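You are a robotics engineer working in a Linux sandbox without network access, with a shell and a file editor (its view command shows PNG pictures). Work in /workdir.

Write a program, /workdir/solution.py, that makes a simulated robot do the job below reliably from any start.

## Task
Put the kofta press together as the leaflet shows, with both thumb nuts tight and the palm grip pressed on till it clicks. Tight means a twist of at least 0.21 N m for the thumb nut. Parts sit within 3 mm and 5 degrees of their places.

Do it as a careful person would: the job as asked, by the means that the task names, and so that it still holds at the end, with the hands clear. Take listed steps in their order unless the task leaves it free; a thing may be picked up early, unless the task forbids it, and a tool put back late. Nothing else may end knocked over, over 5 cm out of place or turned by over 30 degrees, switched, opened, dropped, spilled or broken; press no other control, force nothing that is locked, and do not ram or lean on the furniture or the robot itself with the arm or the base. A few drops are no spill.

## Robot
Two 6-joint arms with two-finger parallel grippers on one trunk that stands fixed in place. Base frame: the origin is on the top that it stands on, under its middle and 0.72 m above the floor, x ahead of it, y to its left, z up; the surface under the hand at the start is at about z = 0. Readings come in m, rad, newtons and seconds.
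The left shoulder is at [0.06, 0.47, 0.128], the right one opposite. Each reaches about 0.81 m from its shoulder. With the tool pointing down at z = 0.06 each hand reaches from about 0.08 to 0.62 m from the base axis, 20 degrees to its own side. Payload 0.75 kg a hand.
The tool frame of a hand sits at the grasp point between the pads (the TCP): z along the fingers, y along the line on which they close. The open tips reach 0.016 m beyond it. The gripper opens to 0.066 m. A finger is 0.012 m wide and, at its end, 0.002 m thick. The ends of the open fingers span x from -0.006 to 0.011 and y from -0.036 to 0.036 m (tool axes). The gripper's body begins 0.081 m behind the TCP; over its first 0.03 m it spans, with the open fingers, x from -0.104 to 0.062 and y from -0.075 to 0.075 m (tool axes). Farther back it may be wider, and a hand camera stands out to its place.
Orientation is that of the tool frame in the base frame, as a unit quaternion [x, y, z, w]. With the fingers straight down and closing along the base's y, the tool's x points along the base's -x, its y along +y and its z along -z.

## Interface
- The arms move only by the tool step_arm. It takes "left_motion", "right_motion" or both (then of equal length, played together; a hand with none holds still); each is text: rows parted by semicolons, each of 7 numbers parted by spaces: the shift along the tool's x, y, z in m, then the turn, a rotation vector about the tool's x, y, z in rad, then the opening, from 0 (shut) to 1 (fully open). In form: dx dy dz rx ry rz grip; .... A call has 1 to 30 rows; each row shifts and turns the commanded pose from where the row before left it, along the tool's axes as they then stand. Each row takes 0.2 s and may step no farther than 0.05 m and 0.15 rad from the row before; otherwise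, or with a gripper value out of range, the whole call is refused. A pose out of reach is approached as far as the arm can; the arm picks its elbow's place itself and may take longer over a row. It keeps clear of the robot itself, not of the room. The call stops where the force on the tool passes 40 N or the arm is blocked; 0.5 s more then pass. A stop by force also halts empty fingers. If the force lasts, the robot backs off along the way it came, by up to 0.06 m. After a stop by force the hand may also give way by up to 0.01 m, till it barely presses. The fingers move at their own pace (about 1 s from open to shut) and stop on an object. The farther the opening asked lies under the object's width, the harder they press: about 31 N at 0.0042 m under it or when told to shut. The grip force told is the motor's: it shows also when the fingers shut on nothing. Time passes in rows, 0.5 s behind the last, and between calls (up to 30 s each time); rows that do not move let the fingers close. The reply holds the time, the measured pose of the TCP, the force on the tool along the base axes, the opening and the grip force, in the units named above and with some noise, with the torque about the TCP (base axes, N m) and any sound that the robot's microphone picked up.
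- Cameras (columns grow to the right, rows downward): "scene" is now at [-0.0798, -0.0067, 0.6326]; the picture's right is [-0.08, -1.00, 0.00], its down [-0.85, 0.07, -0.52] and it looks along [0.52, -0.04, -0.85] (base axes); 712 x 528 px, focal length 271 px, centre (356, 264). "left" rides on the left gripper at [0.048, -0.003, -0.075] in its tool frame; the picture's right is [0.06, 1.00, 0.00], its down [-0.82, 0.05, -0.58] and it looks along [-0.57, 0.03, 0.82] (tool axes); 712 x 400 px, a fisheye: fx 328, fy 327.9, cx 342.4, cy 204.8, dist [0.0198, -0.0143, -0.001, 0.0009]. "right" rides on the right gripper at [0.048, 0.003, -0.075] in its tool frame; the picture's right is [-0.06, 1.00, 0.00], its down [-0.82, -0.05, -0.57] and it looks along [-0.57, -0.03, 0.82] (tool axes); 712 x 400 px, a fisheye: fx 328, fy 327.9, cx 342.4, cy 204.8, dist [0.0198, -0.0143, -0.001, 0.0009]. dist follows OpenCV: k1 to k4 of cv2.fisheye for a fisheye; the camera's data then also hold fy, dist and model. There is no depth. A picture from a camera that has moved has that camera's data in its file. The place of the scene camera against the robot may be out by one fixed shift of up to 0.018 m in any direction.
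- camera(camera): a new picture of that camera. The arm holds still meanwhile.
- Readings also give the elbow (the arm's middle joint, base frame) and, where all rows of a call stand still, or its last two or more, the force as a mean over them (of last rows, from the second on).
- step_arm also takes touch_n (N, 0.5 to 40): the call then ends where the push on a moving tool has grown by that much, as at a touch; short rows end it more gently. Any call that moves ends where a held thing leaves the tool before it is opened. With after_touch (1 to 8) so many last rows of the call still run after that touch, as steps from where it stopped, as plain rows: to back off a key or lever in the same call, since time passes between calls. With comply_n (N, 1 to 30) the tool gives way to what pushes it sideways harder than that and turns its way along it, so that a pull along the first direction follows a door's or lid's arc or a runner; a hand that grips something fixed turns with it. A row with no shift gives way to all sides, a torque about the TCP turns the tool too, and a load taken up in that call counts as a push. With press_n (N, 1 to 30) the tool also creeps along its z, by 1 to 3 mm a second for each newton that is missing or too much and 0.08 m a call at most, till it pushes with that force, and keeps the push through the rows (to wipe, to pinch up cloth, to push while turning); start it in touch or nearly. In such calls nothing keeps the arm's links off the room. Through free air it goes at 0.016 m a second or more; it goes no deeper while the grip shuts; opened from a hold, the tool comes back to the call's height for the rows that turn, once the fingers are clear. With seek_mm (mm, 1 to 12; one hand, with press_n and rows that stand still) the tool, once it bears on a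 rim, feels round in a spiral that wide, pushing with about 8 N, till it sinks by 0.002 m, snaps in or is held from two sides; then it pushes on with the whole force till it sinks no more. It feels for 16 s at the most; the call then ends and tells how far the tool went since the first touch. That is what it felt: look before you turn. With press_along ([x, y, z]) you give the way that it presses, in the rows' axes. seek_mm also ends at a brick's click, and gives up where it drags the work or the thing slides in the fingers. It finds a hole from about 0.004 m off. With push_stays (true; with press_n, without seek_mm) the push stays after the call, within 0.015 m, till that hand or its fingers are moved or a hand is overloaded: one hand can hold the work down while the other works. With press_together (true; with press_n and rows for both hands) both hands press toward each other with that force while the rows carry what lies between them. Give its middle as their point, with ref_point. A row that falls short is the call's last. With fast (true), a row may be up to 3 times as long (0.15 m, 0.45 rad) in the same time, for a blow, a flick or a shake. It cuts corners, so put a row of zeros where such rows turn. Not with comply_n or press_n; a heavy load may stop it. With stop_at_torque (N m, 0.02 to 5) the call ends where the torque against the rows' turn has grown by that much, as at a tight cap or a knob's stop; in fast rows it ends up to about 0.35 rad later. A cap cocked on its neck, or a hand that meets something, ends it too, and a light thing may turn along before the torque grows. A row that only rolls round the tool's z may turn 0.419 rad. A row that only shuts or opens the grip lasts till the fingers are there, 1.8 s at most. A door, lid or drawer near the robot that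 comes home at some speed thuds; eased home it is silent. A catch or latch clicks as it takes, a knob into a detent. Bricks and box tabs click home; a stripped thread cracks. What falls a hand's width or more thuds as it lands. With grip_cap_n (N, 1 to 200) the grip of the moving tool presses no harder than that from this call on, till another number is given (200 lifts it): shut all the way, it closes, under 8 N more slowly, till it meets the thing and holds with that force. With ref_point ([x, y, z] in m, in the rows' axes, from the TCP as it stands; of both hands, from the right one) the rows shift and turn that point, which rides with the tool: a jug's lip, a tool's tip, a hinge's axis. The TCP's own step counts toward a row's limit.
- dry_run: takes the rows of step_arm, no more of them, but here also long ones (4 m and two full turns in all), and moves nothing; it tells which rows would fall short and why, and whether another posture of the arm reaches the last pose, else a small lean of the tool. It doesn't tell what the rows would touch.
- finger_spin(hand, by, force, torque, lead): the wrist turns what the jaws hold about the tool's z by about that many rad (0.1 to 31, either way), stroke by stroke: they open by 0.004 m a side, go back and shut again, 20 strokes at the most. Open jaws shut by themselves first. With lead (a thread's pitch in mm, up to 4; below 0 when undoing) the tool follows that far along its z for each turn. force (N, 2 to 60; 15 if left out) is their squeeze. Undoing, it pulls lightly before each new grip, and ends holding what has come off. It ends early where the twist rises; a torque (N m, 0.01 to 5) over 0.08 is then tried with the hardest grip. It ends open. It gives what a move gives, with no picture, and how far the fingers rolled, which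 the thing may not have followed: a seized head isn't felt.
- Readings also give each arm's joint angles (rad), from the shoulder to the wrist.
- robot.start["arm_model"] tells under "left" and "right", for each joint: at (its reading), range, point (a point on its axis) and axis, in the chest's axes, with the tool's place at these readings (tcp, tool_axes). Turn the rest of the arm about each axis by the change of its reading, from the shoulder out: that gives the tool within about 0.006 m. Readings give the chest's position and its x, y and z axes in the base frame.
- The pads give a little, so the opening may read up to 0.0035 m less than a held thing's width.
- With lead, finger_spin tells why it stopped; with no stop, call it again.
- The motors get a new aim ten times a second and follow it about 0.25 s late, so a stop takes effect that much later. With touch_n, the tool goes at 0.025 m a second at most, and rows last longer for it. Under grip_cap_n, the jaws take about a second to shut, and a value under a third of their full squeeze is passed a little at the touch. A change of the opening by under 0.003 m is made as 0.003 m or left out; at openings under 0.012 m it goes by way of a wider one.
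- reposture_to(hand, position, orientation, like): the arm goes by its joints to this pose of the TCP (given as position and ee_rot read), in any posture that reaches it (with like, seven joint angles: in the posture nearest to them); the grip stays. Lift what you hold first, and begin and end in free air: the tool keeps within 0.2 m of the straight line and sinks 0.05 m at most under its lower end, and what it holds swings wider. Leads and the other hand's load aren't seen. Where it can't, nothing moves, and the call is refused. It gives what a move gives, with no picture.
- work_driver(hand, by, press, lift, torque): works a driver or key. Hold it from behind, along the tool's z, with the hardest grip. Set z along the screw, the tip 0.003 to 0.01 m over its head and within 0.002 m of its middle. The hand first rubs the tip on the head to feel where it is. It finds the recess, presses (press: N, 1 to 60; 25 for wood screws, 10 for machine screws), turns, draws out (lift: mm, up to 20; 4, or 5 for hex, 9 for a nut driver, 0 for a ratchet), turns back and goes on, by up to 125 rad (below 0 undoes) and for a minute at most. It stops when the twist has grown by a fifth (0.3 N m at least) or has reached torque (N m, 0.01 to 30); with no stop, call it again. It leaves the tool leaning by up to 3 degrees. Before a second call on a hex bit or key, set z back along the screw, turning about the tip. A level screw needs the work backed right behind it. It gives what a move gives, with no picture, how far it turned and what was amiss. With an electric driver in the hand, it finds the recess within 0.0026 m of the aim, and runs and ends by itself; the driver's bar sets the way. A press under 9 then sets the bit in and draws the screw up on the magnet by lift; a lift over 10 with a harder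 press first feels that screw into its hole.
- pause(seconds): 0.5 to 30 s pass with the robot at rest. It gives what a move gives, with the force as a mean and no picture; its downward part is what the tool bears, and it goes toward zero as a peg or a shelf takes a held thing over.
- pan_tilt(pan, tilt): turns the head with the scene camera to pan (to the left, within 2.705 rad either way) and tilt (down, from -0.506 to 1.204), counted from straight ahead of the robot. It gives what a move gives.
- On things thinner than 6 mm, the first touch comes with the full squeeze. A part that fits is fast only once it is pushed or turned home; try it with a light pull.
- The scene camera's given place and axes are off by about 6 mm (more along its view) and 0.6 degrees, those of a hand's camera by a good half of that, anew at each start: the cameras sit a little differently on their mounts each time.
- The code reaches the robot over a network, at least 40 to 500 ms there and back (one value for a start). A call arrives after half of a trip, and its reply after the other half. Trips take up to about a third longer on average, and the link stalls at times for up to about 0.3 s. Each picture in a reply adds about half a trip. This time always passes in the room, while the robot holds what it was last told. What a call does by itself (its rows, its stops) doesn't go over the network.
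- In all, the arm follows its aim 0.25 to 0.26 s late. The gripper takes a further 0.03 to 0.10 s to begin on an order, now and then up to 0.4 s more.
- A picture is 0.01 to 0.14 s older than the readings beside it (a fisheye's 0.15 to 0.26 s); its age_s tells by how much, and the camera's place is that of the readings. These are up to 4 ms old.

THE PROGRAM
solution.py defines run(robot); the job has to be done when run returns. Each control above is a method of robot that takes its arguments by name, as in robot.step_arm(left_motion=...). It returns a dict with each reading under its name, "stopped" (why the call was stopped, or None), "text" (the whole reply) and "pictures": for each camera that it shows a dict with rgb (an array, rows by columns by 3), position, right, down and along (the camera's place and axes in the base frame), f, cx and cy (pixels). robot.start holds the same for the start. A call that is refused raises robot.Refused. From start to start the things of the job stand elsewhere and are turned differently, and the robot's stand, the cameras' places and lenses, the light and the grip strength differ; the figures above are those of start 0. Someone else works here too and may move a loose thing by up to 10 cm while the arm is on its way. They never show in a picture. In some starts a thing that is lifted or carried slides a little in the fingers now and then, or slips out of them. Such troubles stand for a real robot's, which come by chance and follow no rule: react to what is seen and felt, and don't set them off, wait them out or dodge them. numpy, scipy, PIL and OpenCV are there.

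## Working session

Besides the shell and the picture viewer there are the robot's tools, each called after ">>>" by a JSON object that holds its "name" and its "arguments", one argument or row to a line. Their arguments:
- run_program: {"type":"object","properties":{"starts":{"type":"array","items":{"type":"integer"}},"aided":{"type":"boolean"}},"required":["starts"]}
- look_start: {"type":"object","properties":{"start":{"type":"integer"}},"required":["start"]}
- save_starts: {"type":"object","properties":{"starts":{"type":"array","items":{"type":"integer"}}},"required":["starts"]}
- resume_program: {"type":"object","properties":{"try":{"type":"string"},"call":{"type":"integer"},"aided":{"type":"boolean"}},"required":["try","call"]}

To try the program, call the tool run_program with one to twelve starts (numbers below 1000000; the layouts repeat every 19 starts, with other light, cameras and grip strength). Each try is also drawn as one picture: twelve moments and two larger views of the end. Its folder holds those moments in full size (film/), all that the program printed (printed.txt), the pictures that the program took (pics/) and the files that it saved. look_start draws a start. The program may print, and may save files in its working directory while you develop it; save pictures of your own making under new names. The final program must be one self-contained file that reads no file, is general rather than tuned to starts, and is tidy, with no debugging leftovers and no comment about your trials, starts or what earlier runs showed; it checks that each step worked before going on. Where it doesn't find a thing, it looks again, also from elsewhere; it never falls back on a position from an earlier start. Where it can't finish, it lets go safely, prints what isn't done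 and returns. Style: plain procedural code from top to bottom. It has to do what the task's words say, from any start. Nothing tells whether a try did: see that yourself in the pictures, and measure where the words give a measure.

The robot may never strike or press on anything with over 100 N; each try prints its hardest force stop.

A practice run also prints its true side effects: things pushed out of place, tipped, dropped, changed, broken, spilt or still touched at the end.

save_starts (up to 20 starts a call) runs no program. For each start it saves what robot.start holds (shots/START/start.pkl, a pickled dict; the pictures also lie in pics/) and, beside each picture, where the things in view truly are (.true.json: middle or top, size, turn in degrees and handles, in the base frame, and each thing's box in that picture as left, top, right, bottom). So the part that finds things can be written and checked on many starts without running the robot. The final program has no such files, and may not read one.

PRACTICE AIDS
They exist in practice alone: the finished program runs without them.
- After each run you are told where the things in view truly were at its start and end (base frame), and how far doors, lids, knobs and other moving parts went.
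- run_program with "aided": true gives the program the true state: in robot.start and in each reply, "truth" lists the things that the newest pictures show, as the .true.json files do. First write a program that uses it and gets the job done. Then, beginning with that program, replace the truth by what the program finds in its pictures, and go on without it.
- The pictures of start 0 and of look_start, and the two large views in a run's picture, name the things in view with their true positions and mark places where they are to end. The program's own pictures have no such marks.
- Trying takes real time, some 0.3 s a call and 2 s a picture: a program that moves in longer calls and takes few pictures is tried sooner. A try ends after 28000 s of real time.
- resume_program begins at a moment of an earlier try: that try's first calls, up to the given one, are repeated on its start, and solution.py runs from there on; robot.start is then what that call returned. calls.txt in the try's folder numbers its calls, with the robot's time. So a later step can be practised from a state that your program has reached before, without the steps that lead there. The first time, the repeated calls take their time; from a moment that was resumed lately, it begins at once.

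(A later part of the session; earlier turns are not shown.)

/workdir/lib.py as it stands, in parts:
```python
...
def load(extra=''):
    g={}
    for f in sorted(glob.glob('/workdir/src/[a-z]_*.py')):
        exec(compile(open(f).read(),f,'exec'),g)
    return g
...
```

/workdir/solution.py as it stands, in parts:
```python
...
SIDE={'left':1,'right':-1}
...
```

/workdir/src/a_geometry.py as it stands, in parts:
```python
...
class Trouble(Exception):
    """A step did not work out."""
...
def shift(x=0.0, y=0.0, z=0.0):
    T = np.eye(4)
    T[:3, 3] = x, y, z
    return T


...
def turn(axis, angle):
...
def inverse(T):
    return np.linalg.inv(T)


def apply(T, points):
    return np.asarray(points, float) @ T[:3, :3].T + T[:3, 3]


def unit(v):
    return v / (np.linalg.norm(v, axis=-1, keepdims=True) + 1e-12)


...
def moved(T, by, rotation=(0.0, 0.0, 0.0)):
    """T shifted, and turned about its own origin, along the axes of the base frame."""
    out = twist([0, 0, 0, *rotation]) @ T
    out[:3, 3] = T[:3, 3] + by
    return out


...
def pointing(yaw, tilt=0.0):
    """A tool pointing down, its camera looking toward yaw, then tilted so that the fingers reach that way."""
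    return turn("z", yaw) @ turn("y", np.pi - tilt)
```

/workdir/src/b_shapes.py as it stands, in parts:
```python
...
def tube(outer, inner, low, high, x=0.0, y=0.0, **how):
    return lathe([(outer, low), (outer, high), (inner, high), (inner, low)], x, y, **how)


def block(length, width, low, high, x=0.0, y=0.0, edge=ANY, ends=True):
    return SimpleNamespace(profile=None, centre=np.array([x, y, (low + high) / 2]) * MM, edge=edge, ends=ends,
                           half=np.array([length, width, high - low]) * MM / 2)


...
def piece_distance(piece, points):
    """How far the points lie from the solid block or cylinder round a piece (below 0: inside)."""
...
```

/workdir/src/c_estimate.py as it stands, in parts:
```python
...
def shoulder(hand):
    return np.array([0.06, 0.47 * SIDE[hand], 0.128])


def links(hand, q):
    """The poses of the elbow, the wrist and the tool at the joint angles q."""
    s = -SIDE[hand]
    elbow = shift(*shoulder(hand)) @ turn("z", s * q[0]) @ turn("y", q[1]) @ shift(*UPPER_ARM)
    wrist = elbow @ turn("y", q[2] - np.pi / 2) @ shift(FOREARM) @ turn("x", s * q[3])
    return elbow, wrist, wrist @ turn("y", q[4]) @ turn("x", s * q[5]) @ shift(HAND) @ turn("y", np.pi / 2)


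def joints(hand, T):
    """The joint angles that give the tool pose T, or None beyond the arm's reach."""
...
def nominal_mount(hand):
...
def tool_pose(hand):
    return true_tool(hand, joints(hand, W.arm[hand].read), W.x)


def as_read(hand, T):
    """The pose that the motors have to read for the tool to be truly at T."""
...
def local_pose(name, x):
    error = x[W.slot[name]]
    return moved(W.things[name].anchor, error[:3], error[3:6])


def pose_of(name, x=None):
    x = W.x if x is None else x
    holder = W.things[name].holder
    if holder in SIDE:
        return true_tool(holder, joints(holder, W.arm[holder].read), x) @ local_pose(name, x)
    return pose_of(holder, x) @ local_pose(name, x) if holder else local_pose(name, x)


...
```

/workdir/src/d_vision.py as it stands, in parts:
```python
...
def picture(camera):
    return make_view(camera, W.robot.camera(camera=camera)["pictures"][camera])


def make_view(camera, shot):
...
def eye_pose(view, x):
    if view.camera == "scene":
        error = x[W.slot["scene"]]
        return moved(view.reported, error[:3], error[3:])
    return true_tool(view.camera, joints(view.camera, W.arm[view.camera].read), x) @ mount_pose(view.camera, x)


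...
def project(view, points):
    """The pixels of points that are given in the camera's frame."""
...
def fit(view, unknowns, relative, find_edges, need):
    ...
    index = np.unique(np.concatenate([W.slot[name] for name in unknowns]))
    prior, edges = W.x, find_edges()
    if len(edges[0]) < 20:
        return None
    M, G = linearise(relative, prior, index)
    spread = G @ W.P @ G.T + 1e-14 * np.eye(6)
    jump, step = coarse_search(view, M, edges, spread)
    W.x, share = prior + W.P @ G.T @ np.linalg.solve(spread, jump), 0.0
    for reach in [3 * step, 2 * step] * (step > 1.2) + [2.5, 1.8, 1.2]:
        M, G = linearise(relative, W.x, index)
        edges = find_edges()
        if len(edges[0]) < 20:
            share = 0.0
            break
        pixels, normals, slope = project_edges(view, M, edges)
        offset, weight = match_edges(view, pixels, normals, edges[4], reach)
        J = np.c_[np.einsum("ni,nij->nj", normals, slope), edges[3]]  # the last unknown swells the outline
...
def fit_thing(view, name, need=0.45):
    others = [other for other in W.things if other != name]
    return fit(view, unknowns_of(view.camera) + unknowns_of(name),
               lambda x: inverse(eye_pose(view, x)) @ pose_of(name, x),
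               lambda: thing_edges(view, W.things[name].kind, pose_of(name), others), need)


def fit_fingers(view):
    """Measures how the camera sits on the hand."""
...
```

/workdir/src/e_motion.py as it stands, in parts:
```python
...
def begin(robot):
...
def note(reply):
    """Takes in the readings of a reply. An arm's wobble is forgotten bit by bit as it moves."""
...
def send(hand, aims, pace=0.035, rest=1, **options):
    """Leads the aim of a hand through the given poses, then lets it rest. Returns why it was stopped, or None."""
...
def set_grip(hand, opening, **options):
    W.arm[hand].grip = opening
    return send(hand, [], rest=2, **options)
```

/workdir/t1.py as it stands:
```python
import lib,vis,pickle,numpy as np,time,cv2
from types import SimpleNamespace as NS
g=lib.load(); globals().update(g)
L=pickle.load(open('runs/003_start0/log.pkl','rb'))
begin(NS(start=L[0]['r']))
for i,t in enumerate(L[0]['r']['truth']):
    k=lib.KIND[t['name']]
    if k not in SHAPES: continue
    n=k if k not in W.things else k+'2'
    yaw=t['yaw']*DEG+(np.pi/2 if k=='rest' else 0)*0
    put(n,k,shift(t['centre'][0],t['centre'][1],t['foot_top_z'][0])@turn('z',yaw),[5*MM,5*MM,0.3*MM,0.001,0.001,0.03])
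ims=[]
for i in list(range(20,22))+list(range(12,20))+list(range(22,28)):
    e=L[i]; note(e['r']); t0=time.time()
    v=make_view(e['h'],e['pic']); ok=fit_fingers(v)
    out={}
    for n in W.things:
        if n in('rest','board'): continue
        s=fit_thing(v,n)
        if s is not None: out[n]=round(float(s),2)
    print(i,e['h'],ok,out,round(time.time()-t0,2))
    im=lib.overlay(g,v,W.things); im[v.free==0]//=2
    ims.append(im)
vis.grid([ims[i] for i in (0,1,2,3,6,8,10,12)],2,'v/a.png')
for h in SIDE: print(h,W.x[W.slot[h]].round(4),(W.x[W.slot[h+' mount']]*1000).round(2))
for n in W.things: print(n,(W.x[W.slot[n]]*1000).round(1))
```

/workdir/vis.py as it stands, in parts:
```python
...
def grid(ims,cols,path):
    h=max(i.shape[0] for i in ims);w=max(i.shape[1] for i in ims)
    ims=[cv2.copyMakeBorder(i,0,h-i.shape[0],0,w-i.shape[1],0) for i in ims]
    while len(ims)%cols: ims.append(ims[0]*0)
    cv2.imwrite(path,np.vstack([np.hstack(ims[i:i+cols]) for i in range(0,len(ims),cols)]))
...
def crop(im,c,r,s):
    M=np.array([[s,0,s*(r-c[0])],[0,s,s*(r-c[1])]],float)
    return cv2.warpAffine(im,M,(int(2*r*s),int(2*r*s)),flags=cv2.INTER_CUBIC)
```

View /workdir/v/a.png

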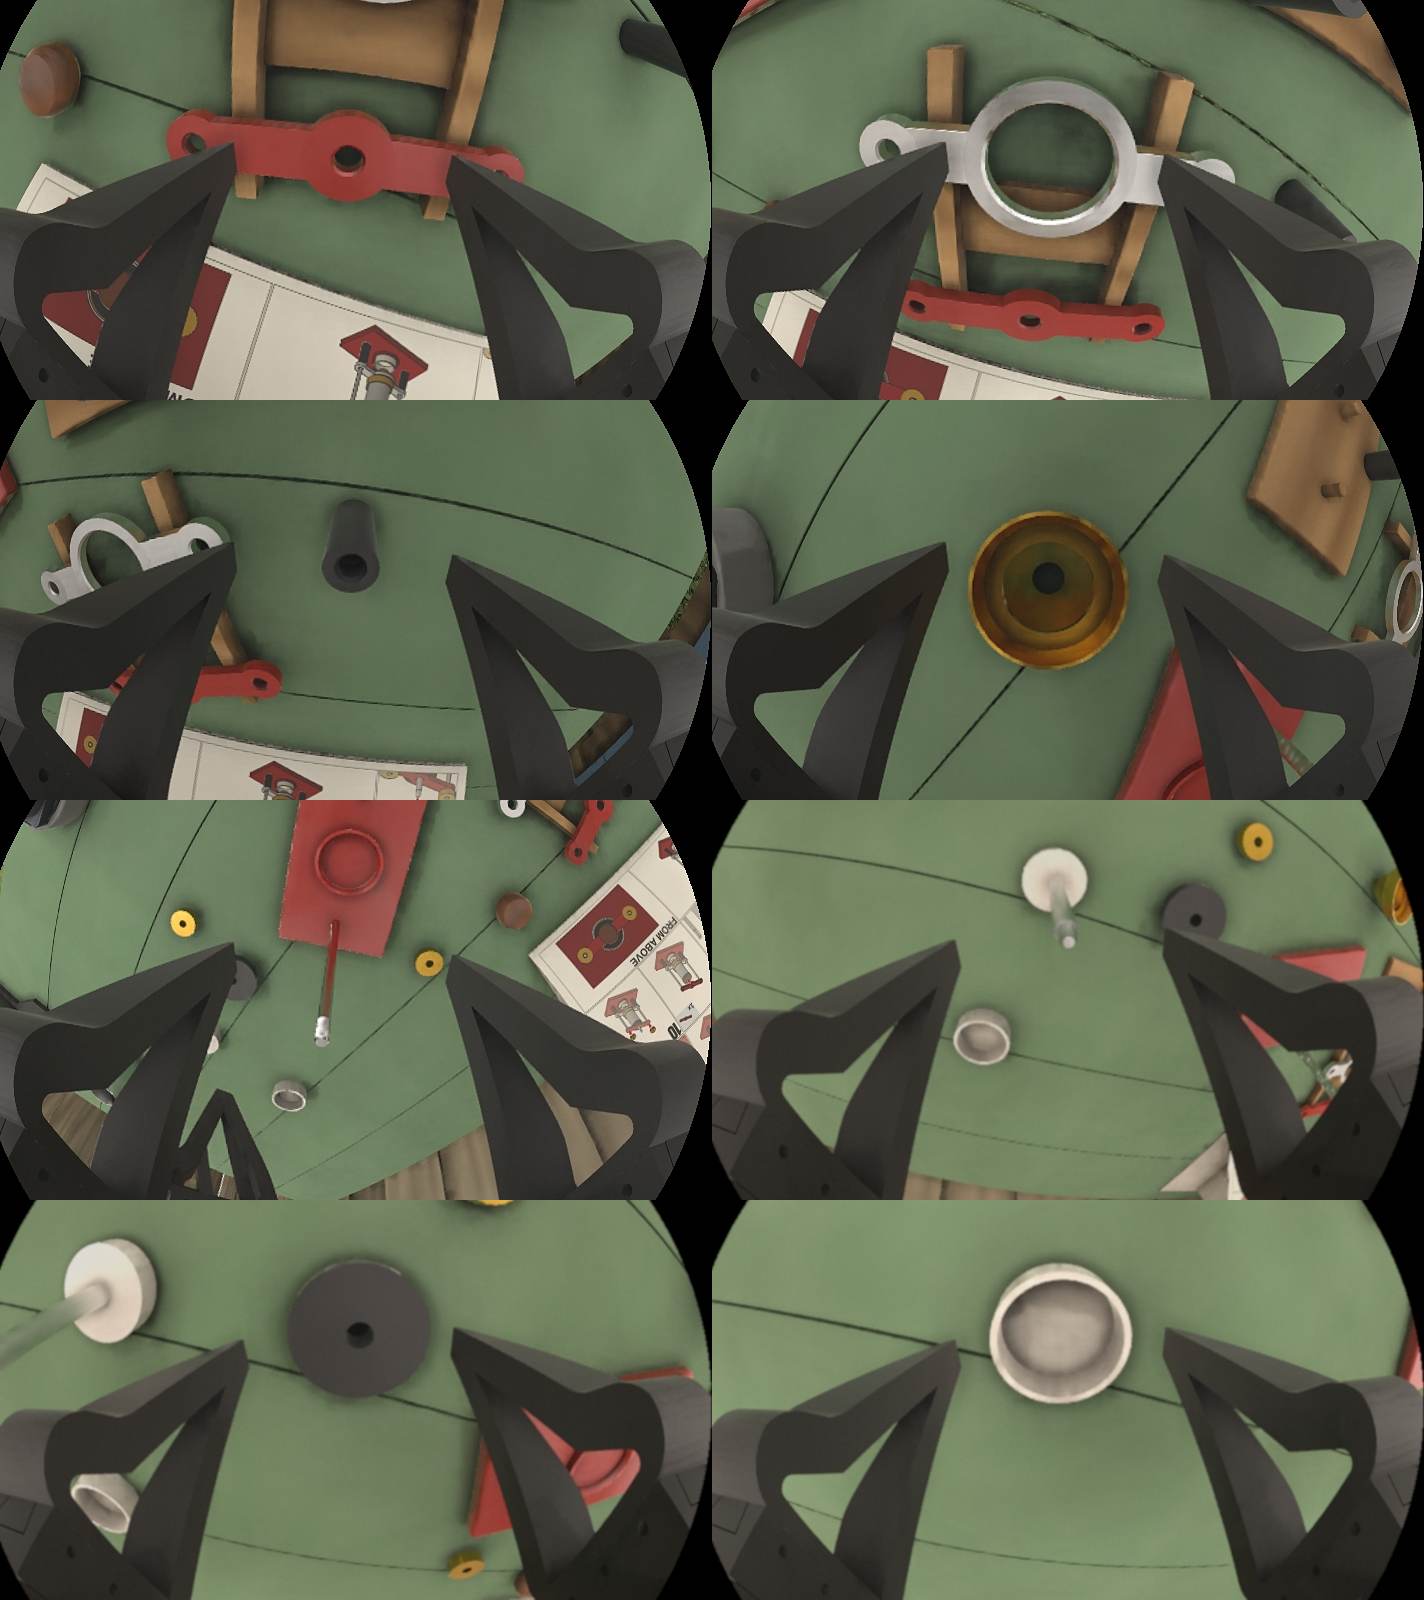

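```bash
cd /workdir; sed -i 's/for reach in \[3 \* step, 2 \* step\] \* (step > 1.2) + \[2.5, 1.8, 1.2\]:/for reach in ([3 * step, 2 * step] if step > 1.2 else []) + [2.5, 1.8, 1.2]:/' src/d_vision.py; python t1.py
```

```text
20 left True {'base': 0.81, 'cup': 0.91, 'cradle': 0.73, 'guide': 0.79, 'yoke': 0.78, 'nut': 0.81, 'nut2': 0.7, 'grip': 0.69} 1.05
21 left True {'base': 0.74, 'cup': 0.88, 'cradle': 0.71, 'nozzle': 0.85, 'piston': 0.9, 'guide': 0.59, 'yoke': 0.79, 'nut': 0.7, 'grip': 0.77} 0.69
12 left True {'sleeve': 0.95, 'yoke': 0.51, 'grip': 0.49} 0.38
13 left True {'base': 0.0, 'sleeve': 0.97, 'sleeve2': 0.88, 'cradle': 0.56, 'yoke': 0.73} 0.46
14 left True {'base': 0.51, 'sleeve2': 0.86, 'cradle': 0.55, 'yoke': 0.66} 0.36
15 left True {'sleeve': 0.89, 'cradle': 0.46, 'yoke': 0.62, 'nut': 0.69, 'grip': 0.32} 0.59
16 left True {'sleeve': 0.54, 'cradle': 0.6, 'yoke': 0.79} 0.37
17 left True {'base': 0.76, 'cradle': 0.92, 'nozzle': 0.36, 'guide': 0.52, 'nut2': 0.71} 0.63
18 left True {'base': 0.79, 'sleeve2': 0.98, 'cradle': 0.85, 'nozzle': 0.45} 0.53
19 left True {'base': 0.82, 'cup': 0.68, 'nozzle': 0.65, 'barrel': 0.68, 'piston': 0.55, 'guide': 0.57, 'nut2': 0.55} 0.82
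22 right True {'base': 0.9, 'cup': 0.86, 'nozzle': 0.61, 'piston': 0.45, 'guide': 0.7, 'nut2': 0.7} 1.05
23 right True {'cup': 0.94, 'nozzle': 0.68, 'barrel': 0.56, 'piston': 0.83, 'guide': 0.67, 'nut2': 0.8} 0.68
24 right True {'base': 0.79, 'piston': 0.71, 'guide': 0.57, 'nut': 0.62} 0.49
25 right True {'base': 0.76, 'nozzle': 0.61, 'piston': 0.72, 'guide': 0.57, 'nut2': 0.58} 0.39
26 right True {'cup': 0.94} 0.15
27 right True {'base': 0.86, 'cup': 0.96, 'guide': 0.4} 0.26
left [-0.0109  0.0062  0.0015  0.0366 -0.0005  0.0289  0.0027  0.0031  0.0019
 -0.0041  0.003   0.0038  0.0028] [ 1.17 -0.17  3.25 -2.08  0.44 -3.21]
right [-0.0183  0.002  -0.0031  0.0587  0.0259 -0.1102  0.004  -0.0048  0.0011
  0.0019 -0.0018 -0.0002  0.0006] [-1.36 -1.5  -2.53  4.2   2.13  5.94]
base [-0.9 -0.   2.  -0.2  0.5  4.8]
cup [-0.3 -1.5 -0.   0.1 -0.3  0. ]
sleeve [-0.1  1.4  0.2  0.  -0.   0. ]
sleeve2 [-0.4  1.2 -0.1 -0.3  0.3  0. ]
cradle [ 0.1  1.4 -0.2  0.3 -0.2  3.5]
nozzle [-1.  -0.4 -0.4 -0.1  0.1  0. ]
barrel [-0.5 -1.2  0.3 -0.1 -0.   0. ]
piston [-0.3 -1.2  0.6 -0.1 -0.3 -0. ]
guide [-0.4 -0.5 -0.8 -0.2  0.2 -0. ]
yoke [0.3 1.8 0.  0.1 0.1 2. ]
nut [-0.3 -0.2 -0.9 -0.  -0.1  0. ]
nut2 [-1.6 -0.5 -0.5  0.1 -0.   0. ]
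grip [ 0.6  0.9 -0.1 -0.1 -0.1 -0. ]
rest [0. 0. 0. 0. 0. 0.]
board [0. 0. 0. 0. 0. 0.]
```

View /workdir/v/a.png

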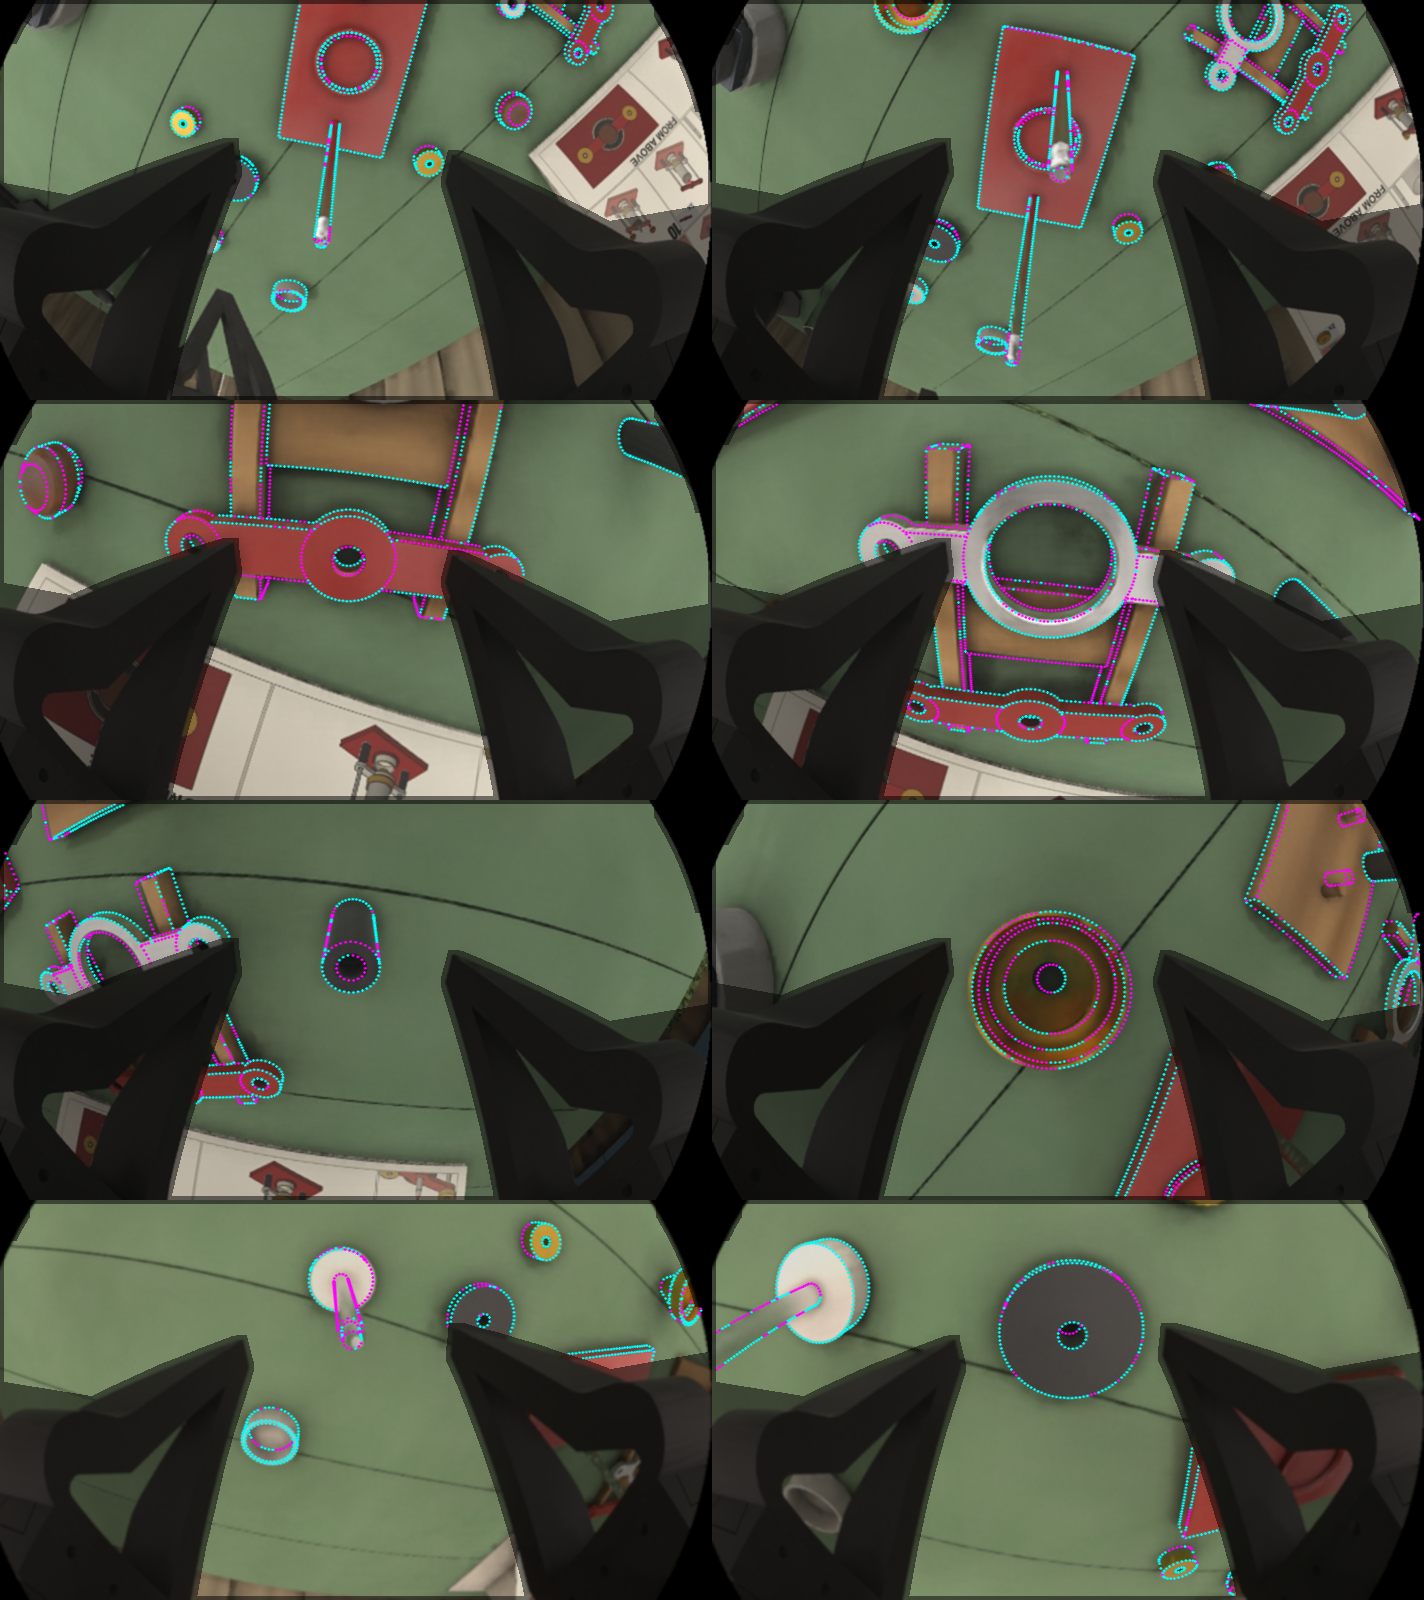

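```bash
cd /workdir; cat > src/f_paths.py <<'EOF'
# ---------------------------------------------------------------- keeping clear

# Balls (x, y, z, radius) that fill a finger, y counted from its pad, and the rest of the hand.
FINGER_BALLS = np.array([(x, y, z, r) for xs, y, z, r in (
    ((0.5, 7.5), 1, 14.5, 1.5), ((-1, 4, 8), 2.7, 8, 2.7), ((-3, 8.5), 5, 0, 4), ((-5, 2, 9), 7.5, -9, 5.5),
    ((-7, 9), 10.5, -19, 7.5), ((-9, 10), 13.5, -31, 9.5), ((-13, 13), 18, -45, 13), ((-13, 13), 22, -62, 16))
    for x in xs]) * MM
BODY_BALLS = np.array(
    [(x, y, -94, 15) for x in (-10, 10) for y in range(-62, 63, 20)] + [(48, 0, -78, 19), (38, 0, -100, 18)]
    + [(-82, 0, -117, 30), (-50, 0, -125, 22), (-15, 0, -120, 32), (-8, 0, -160, 34), (0, 0, -200, 36)]) * MM
ROBOT_PIECES = [tube(55, 0, 0, 25, x=10), tube(30, 0, 0, 700, x=0), block(110, 110, 560, 700, x=-70)] + [
    piece for s in (-1, 1) for piece in (tube(115, 0, 0, 30, x=60, y=470 * s), tube(80, 0, 0, 160, x=60, y=470 * s))]


def reachable(hand, T, slack=0.0):
    """The joint angles for T if the arm works well there, else None."""
    q = joints(hand, T)
    if q is None or (q < JOINT_RANGE[:, 0] + 0.1).any() or (q > JOINT_RANGE[:, 1] - 0.1).any():
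        return None
    return q if 0.5 + slack < q[2] < 2.7 and q[4] > 0.25 else None


def part_balls(kind):
    balls = []
    for piece in SHAPES[kind]:
        r = max(piece.half.min(), 5 * MM)
        if piece.profile is None:
            xs, ys = (np.linspace(r - h, h - r, int(h / r) + 1) for h in piece.half[:2])
            spots = np.array(list(itertools.product(xs, ys)))
        else:
            r = min(r, 8 * MM)
            angles = np.arange(10 if piece.half[0] > 1.5 * r else 1) * np.pi / 5
            spots = np.c_[np.cos(angles), np.sin(angles)] * (piece.half[0] - r) * (len(angles) > 1)
        reach = max(0.0, piece.half[2] - r)
        for z in np.linspace(-reach, reach, int(reach / r) + 2):
            balls += [(*(piece.centre + (x, y, z)), r) for x, y in spots]
    return np.array(balls)


def carried(balls, T):
    return np.c_[apply(T, balls[:, :3]), balls[:, 3]]


def hand_balls(opening, load=None):
    """The balls that fill the hand, and the part that it holds (load: its name), in the tool frame."""
    finger = FINGER_BALLS + [0, opening / 2, 0, 0]
    parts = [carried(part_balls(W.things[load].kind), local_pose(load, W.x))] if load else []
    return np.vstack([finger, finger * [1, -1, 1, 1], BODY_BALLS] + parts)


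def arm_balls(hand, q, balls):
    elbow, wrist, tool = links(hand, q)
    forearm = np.c_[np.linspace(elbow[:3, 3], wrist[:3, 3], 7), np.full(7, 0.038)]
    return np.vstack([carried(balls, tool), forearm])


def obstacles(without=()):
    """The poses and kinds of all things that are not in a hand."""
    return [(pose_of(name), thing.kind) for name, thing in W.things.items()
            if name not in without and thing.holder not in SIDE]


def gaps(balls, things):
    """How far each ball is from the nearest of the things (a tenth of a metre at most)."""
    out = np.full(balls.shape[:-1], 0.1)
    for T, kind in things:
        local = apply(inverse(T), balls[..., :3])
        for piece in SHAPES[kind]:
            near = ((local - piece.centre) ** 2).sum(-1) < (np.linalg.norm(piece.half) + 0.08) ** 2
            if near.any():
                out[near] = np.minimum(out[near], piece_distance(piece, local[near]) - balls[..., 3][near])
    return out


def robot_gaps(hand, balls):
    """How far each ball is from the head's pole, the arms' feet and the other arm."""
    other = other_hand(hand)
    theirs = arm_balls(other, joints(other, W.arm[other].read), BODY_BALLS[-5:] + [0, 0, 0, 0.06])
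    apart = (np.linalg.norm(balls[..., None, :3] - theirs[:, :3], axis=-1) - theirs[:, 3]).min(-1)
    return np.min([piece_distance(piece, balls[..., :3]) for piece in ROBOT_PIECES] + [apart], 0) - balls[..., 3]


def room(hand, qs, balls, things):
    """The free room round the arm at each of the joint angles qs."""
    balls = np.array([arm_balls(hand, q, balls) for q in qs])
    above_table = balls[..., 2] - balls[..., 3]
    return np.min([gaps(balls, things), robot_gaps(hand, balls) - 0.01, above_table + 0.005], 0).min(1)


def other_hand(hand):
    return "left" if hand == "right" else "right"


def outward(hand, point):
    """The direction, seen from above, from a shoulder to a point."""
    return np.arctan2(point[1] - shoulder(hand)[1], point[0] - shoulder(hand)[0])


def joint_path(stops):
    path = []
    for a, b in zip(stops, stops[1:]):
        count = int(np.abs((b - a) * [0.55, 0.55, 0.5, 0.25, 0.25, 0.2]).max() / 0.02) + 1
        path += list(np.linspace(a, b, count + 1)[1:])
    return path


def travel(hand, goal, rest=2):
    """Takes the tool through free air to the true pose goal."""
    arm, things = W.arm[hand], obstacles()
    balls = hand_balls(max(arm.opening, arm.grip), arm.held)
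    start, end = joints(hand, tool_pose(hand)), joints(hand, goal)
    if start is None:
        start = joints(hand, arm.read)
    ends = [links(hand, q)[2] for q in (start, end)]
    ends_room = room(hand, [start, end], balls, things)

    def raised(T):
        inward = unit((shoulder(hand) - T[:3, 3]) * [1, 1, 0])
        options = (reachable(hand, moved(T, inward * back + UP * up), -0.1)
                   for up in (0.04, 0.09, 0.15, 0.22, 0.3) for back in (0.0, 0.05, 0.12, 0.2))
        return [[]] + [[q] for q in options if q is not None]

    def is_clear(stops, margin):
        path = joint_path(stops)
        spots = np.array([links(hand, q)[2][:3, 3] for q in path])
        needed = np.min([np.minimum(margin, free - 2 * MM + 0.2 * np.linalg.norm(spots - T[:3, 3], axis=1))
                         for T, free in zip(ends, ends_room)], 0)
        return all((room(hand, path[k::3], balls, things) > needed[k::3]).all() for k in range(min(3, len(path))))

    routes = sorted(([start, *a, *b, end] for a in raised(ends[0]) for b in raised(ends[1])),
                    key=lambda stops: np.abs(np.diff(stops, axis=0)[:, :3]).sum() + 0.1 * len(stops))
    for margin in (0.045, 0.025, 0.012):
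        legs = {}
        for stops in routes:
            for a, b in zip(stops, stops[1:]):
                key = a.tobytes() + b.tobytes()
                if key not in legs:
                    legs[key] = is_clear([a, b], margin)
                if not legs[key]:
                    break
            else:
                stopped = send(hand, [as_read(hand, links(hand, q)[2]) for q in joint_path(stops)], rest=rest)
                if stopped:
                    raise Trouble(f"the {hand} arm was stopped on its way: {stopped}")
                return
    raise Trouble(f"no free way for the {hand} arm")


def park(hand):
    spot = shift(0.27, 0.56 * SIDE[hand], 0.34)
    if np.linalg.norm(tool_pose(hand)[:3, 3] - spot[:3, 3]) > 0.04:
        travel(hand, spot @ pointing(outward(hand, spot[:3, 3]), 10 * DEG))


def looking_at(hand, point, distance, yaw, tilt):
    """The tool pose that shows a point just above the middle of the hand camera's picture."""
    T = pointing(yaw, tilt)
    return moved(T, point - apply(T @ nominal_mount(hand), [0, -0.12 * distance, distance]))


EOF
cat > explore1.py <<'EOF'
import pickle
KIND={'press base':'base','drip cup':'cup','leg sleeve':'sleeve','ring cradle':'cradle','brass nozzle':'nozzle','steel barrel':'barrel','piston':'piston','barrel guide':'guide','yoke bar':'yoke','thumb nut':'nut','palm grip':'grip','wooden rest':'rest','drying board':'board','leaflet':'leaflet'}
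SHAPES['leaflet']=[block(420,193,0,265)]
LOG=[]
def shot(h,tag):
    r=W.robot.camera(camera=h)
    LOG.append(dict(tag=tag,h=h,pic=r['pictures'][h],r={k:v for k,v in W.reply.items() if k!='pictures'}))
    return make_view(h,r['pictures'][h])
def run(robot):
    try: body(robot)
    finally: pickle.dump(LOG,open('log.pkl','wb'))
def look(h,name,point,d,tilt,dyaws,margin=0.012):
    for dy in dyaws:
        T=looking_at(h,point,d,outward(h,point)+dy*DEG,tilt*DEG)
        q=reachable(h,T)
        if q is None or room(h,[q],hand_balls(FULL_OPENING),obstacles())[0]<margin: continue
        try: travel(h,T)
        except Trouble as e: print(e); continue
        v=shot(h,name)
        if sum(l['h']==h for l in LOG)<3: fit_fingers(v)
        for n in dict.fromkeys(['base',name,'cup','guide','yoke','cradle','sleeve','sleeve2']): fit_thing(v,n,0.55)
        return True
    print('no view',name,tilt,d)
def body(robot):
    begin(robot)
    import json
    for t in TRUTH:
        k=KIND[t['name']]; n=k if k not in W.things else k+'2'
        put(n,k,shift(t['centre'][0],t['centre'][1],t['foot_top_z'][0])@turn('z',t['yaw']*DEG),[1*MM,1*MM,0.3*MM,0.001,0.001,0.01])
    park('left');park('right'); shot('scene','scene')
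    for h in SIDE:
        c=pose_of('base')[:3,3]
        for tilt,dy in ((0,(0,20,-20)),(10,(50,40,30)),(10,(-50,-40,-30)),(30,(0,20,-20))):
            look(h,'base',c+[0,0,0.06],0.33,tilt,dy,0.03)
        names=dict(left=[('nozzle',22),('sleeve',25),('cradle',4),('yoke',4),('grip',14),('board',20),('base',20),('base',180)],right=[('nut2',7),('guide',9),('piston',10),('piston',120),('cup',10),('barrel',60),('nut',7)])[h]
        for n,z in names:
            p=apply(pose_of(n),[ROD_X if z==180 else 0,0,z*MM])
            for tilt,dys in ((42,(0,20,-20,40,-40,60,-60)),(20,(40,-40,20,-20,0,60,-60)),(-20,(0,30,-30,60,-60,90,-90,130,-130))):
                for d in ((0.125,0.15,0.18) if n!='board' else (0.22,)):
                    if look(h,n,p,d,tilt,dys,0.008): break
        park(h)
    # drag the base by a rod
    h='right'; B=pose_of('base'); rod=min((apply(B,[s*ROD_X,0,0.045]) for s in(-1,1)),key=lambda p:p[1])
    T=shift(*rod)@pointing(outward(h,rod)+0.2,55*DEG)@shift(-0.004,0,-0.006)
    print('room',room(h,[joints(h,T)],hand_balls(0.04),obstacles()))
    set_grip(h,0.04); travel(h,T@shift(0,0,-0.06)); send(h,[as_read(h,T)],pace=0.015); shot(h,'pre')
    set_grip(h,0); print(W.arm[h].opening); shot(h,'held')
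    for k in range(1,9):
        print(send(h,[as_read(h,moved(T,np.array([0.002,-0.01,0])*k))],pace=0.005),((W.arm[h].read-W.arm[h].aim)[:3,3]*1000).round(1),W.arm[h].force,W.arm[h].opening)
    shot(h,'dragged'); W.arm[h].aim=W.arm[h].aim
    send(h,[W.arm[h].read]);set_grip(h,0.04); send(h,[W.arm[h].aim@shift(0,0,-0.07)]); shot(h,'after')
EOF
python - <<'EOF'
import json,glob
src=''.join(open(f).read() for f in sorted(glob.glob('/workdir/src/[a-z]_*.py')))
tr=json.load(open('/workdir/shots/0/pics/000_scene.true.json'))['things']
open('/workdir/solution.py','w').write(src+'TRUTH='+repr(tr)+'\n'+open('/workdir/explore1.py').read())
EOF
cat > t2.py <<'EOF'
import lib,vis,pickle,numpy as np,time,cv2
from types import SimpleNamespace as NS
g=lib.load(); globals().update(g)
L=pickle.load(open('runs/006_start0/log.pkl','rb'))
begin(NS(start=L[0]['r']))
W.x[W.slot['left']]=[-0.0109,0.0062,0.0015,0.0366,-0.0005,0.0289,0.0027,0.0031,0.0019,-0.0041,0.003,0.0038,0.0028]
W.x[W.slot['right']]=[-0.0183,0.002,-0.0031,0.0587,0.0259,-0.1102,0.004,-0.0048,0.0011,0.0019,-0.0018,-0.0002,0.0006]
ims=[]
for i,e in enumerate(L):
    note(e['r']); v=make_view(e['h'],e['pic'])
    if i<2: fit_fingers(v)
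    im=e['pic']['rgb'][:,:,::-1].copy()
    if e['tag']=='hand':
        im=(255*(im/255)**0.6).astype(np.uint8)
        b=carried(hand_balls(W.arm['right'].opening),np.linalg.inv(eye_pose(v,W.x))@tool_pose('right'))
        for p,c in zip(project(v,b[:,:3]),b): cv2.circle(im,tuple(p.astype(int)),int(328*c[3]/np.linalg.norm(c[:3])),(0,255,255),1)
    else: im[v.free==0]//=3;im[v.free==0]+=np.array([0,0,60],np.uint8)
    ims.append(im)
vis.grid([ims[i] for i in (4,8,10,12)],2,'v/a.png')
EOF
python t2.py
```

```text
(no output)
```

View /workdir/v/a.png

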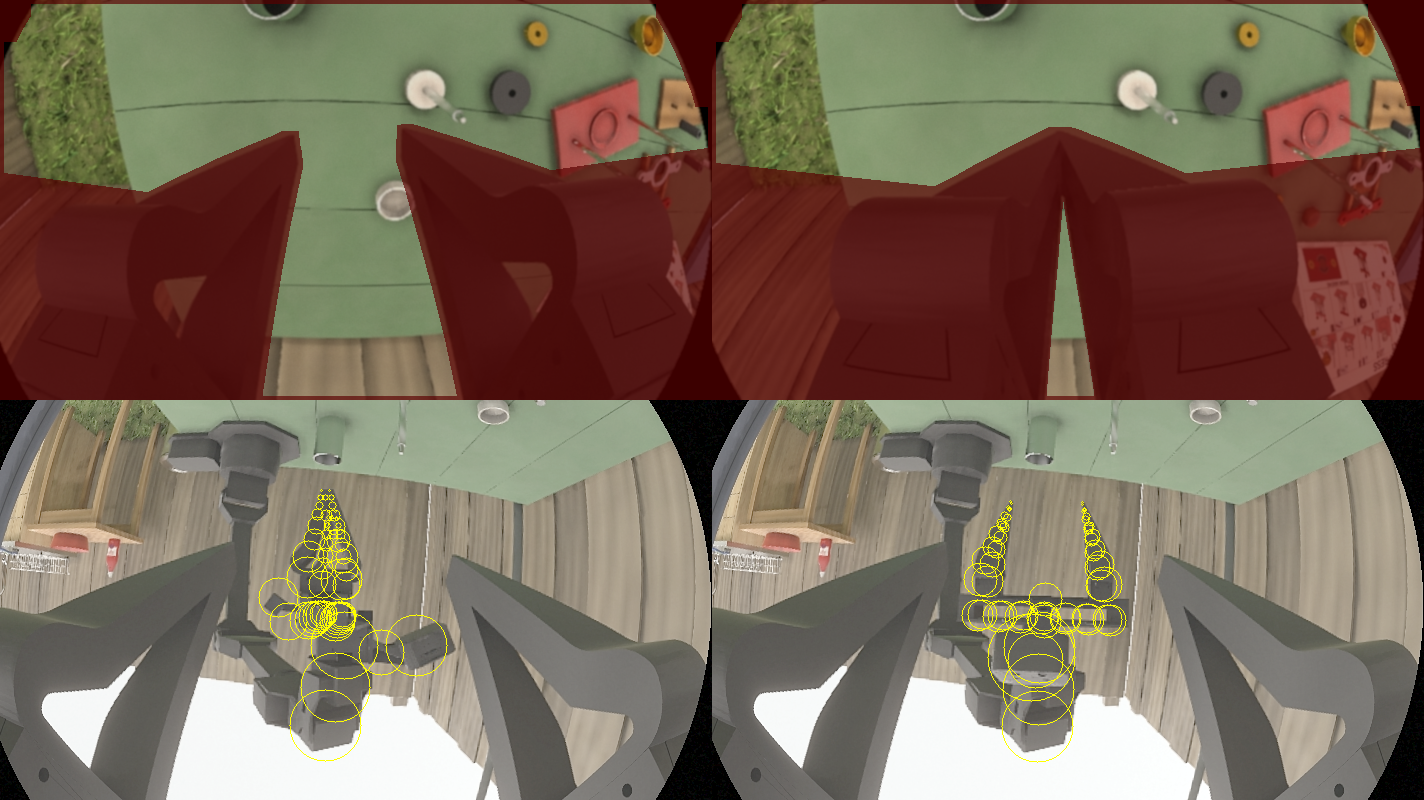

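>>> {"name": "run_program", "arguments": {
  "starts": [0]
}}

```text
start 0: the program ran to its end; ended at 462 s after 149 calls; force stops 0; side effects: none; picture: runs/007_start0/film.png
truly, at the start (base frame, m): press base middle [0.343, 0.095, 0.096], turned 116.0 degrees; drip cup middle [0.478, -0.216, 0.01], turned -94.0 degrees; leg sleeve middle [0.366, 0.428, 0.025], turned 159.0 degrees; leg sleeve middle [0.298, 0.338, 0.037], turned -17.0 degrees; ring cradle middle [0.397, 0.3, 0.02], turned -73.0 degrees; brass nozzle middle [0.181, 0.136, 0.022], turned -52.0 degrees; steel barrel middle [0.229, -0.361, 0.04], turned -124.0 degrees; piston middle [0.327, -0.197, 0.066], turned -39.0 degrees; barrel guide middle [0.318, -0.085, 0.009], turned 175.0 degrees; yoke bar middle [0.483, 0.326, 0.02], turned -73.0 degrees; thumb nut middle [0.476, 0.066, 0.007], turned -165.0 degrees; thumb nut middle [0.238, -0.06, 0.007], turned -123.0 degrees; palm grip middle [0.501, 0.171, 0.014], turned 151.0 degrees; wooden rest middle [0.435, 0.312, 0.008], turned -73.0 degrees; drying board middle [0.252, 0.364, 0.022], turned -77.0 degrees; leaflet middle [0.671, 0.357, 0.133], turned -93.0 degrees
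truly, at the end (base frame, m): press base middle [0.339, 0.055, 0.096], turned 105.0 degrees; drip cup middle [0.478, -0.216, 0.01], turned -94.0 degrees; leg sleeve middle [0.366, 0.428, 0.025], turned 159.0 degrees; leg sleeve middle [0.298, 0.338, 0.037], turned -17.0 degrees; ring cradle middle [0.397, 0.3, 0.02], turned -73.0 degrees; brass nozzle middle [0.181, 0.136, 0.022], turned -52.0 degrees; steel barrel middle [0.229, -0.361, 0.04], turned -124.0 degrees; piston middle [0.327, -0.197, 0.066], turned -39.0 degrees; barrel guide middle [0.318, -0.085, 0.009], turned 175.0 degrees; yoke bar middle [0.483, 0.326, 0.02], turned -73.0 degrees; thumb nut middle [0.476, 0.066, 0.007], turned -165.0 degrees; thumb nut middle [0.238, -0.06, 0.007], turned -123.0 degrees; palm grip middle [0.501, 0.171, 0.014], turned 151.0 degrees; drying board middle [0.252, 0.364, 0.022], turned -77.0 degrees; wooden rest middle [0.435, 0.312, 0.008], turned -73.0 degrees
no free way for the left arm
no free way for the left arm
no view nozzle 20 0.125
no view nozzle -20 0.125
no view cradle 42 0.125
no view yoke 42 0.125
no view base 20 0.125
no view base -20 0.125
no view base -20 0.15
no view base -20 0.18
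no view base 0 0.33
no view piston -20 0.125
no view nut 20 0.125
no view nut -20 0.125
no view nut -20 0.15
no view nut -20 0.18
room [0.0160018]
0.0077
None [-2.4  9.3  2.1] [ 6.7 12.2  0.4] 0.0077
None [-8.9 13.3  1.6] [ 5.7 15.4 -0.1] 0.0077
None [-14.9  16.    1.3] [ 5.4 16.5 -0.3] 0.0077
None [-19.7  19.7   1.1] [ 4.1 17.1 -0.5] 0.0077
None [-23.7  23.    0.8] [ 2.9 17.1 -0.8] 0.0077
None [-27.6  25.1   0.8] [ 1.2 17.5  0.3] 0.0073
None [-30.3  26.8   0.4] [ 0.1 16.3  0.3] 0.0077
None [-32.7  28.1   0.4] [ 0.  16.6  0.4] 0.0077
```

```bash
cd /workdir; python - <<'EOF'
import pickle,cv2,vis,numpy as np
L=pickle.load(open('runs/007_start0/log.pkl','rb'))
print([(i,e['tag']) for i,e in enumerate(L)])
first={}
for i,e in enumerate(L): first.setdefault(e['tag'],i)
ims=[]
for t,o in (('nozzle',0),('sleeve',0),('grip',0),('nut2',0),('guide',0),('piston',0),('piston',3),('cup',0),('barrel',0)):
    im=L[first[t]+o]['pic']['rgb'][:,:,::-1]
    ims.append(vis.crop(im,(342,165),110,2))
vis.grid(ims,3,'v/a.png')
EOF
```

```text
[(0, 'scene'), (1, 'base'), (2, 'base'), (3, 'base'), (4, 'base'), (5, 'nozzle'), (6, 'nozzle'), (7, 'nozzle'), (8, 'sleeve'), (9, 'sleeve'), (10, 'sleeve'), (11, 'cradle'), (12, 'cradle'), (13, 'cradle'), (14, 'yoke'), (15, 'yoke'), (16, 'yoke'), (17, 'grip'), (18, 'grip'), (19, 'grip'), (20, 'board'), (21, 'board'), (22, 'board'), (23, 'base'), (24, 'base'), (25, 'base'), (26, 'base'), (27, 'base'), (28, 'base'), (29, 'base'), (30, 'base'), (31, 'nut2'), (32, 'nut2'), (33, 'nut2'), (34, 'guide'), (35, 'guide'), (36, 'guide'), (37, 'piston'), (38, 'piston'), (39, 'piston'), (40, 'piston'), (41, 'piston'), (42, 'piston'), (43, 'cup'), (44, 'cup'), (45, 'cup'), (46, 'barrel'), (47, 'barrel'), (48, 'barrel'), (49, 'nut'), (50, 'nut'), (51, 'pre'), (52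, 'held'), (53, 'dragged'), (54, 'after')]
```

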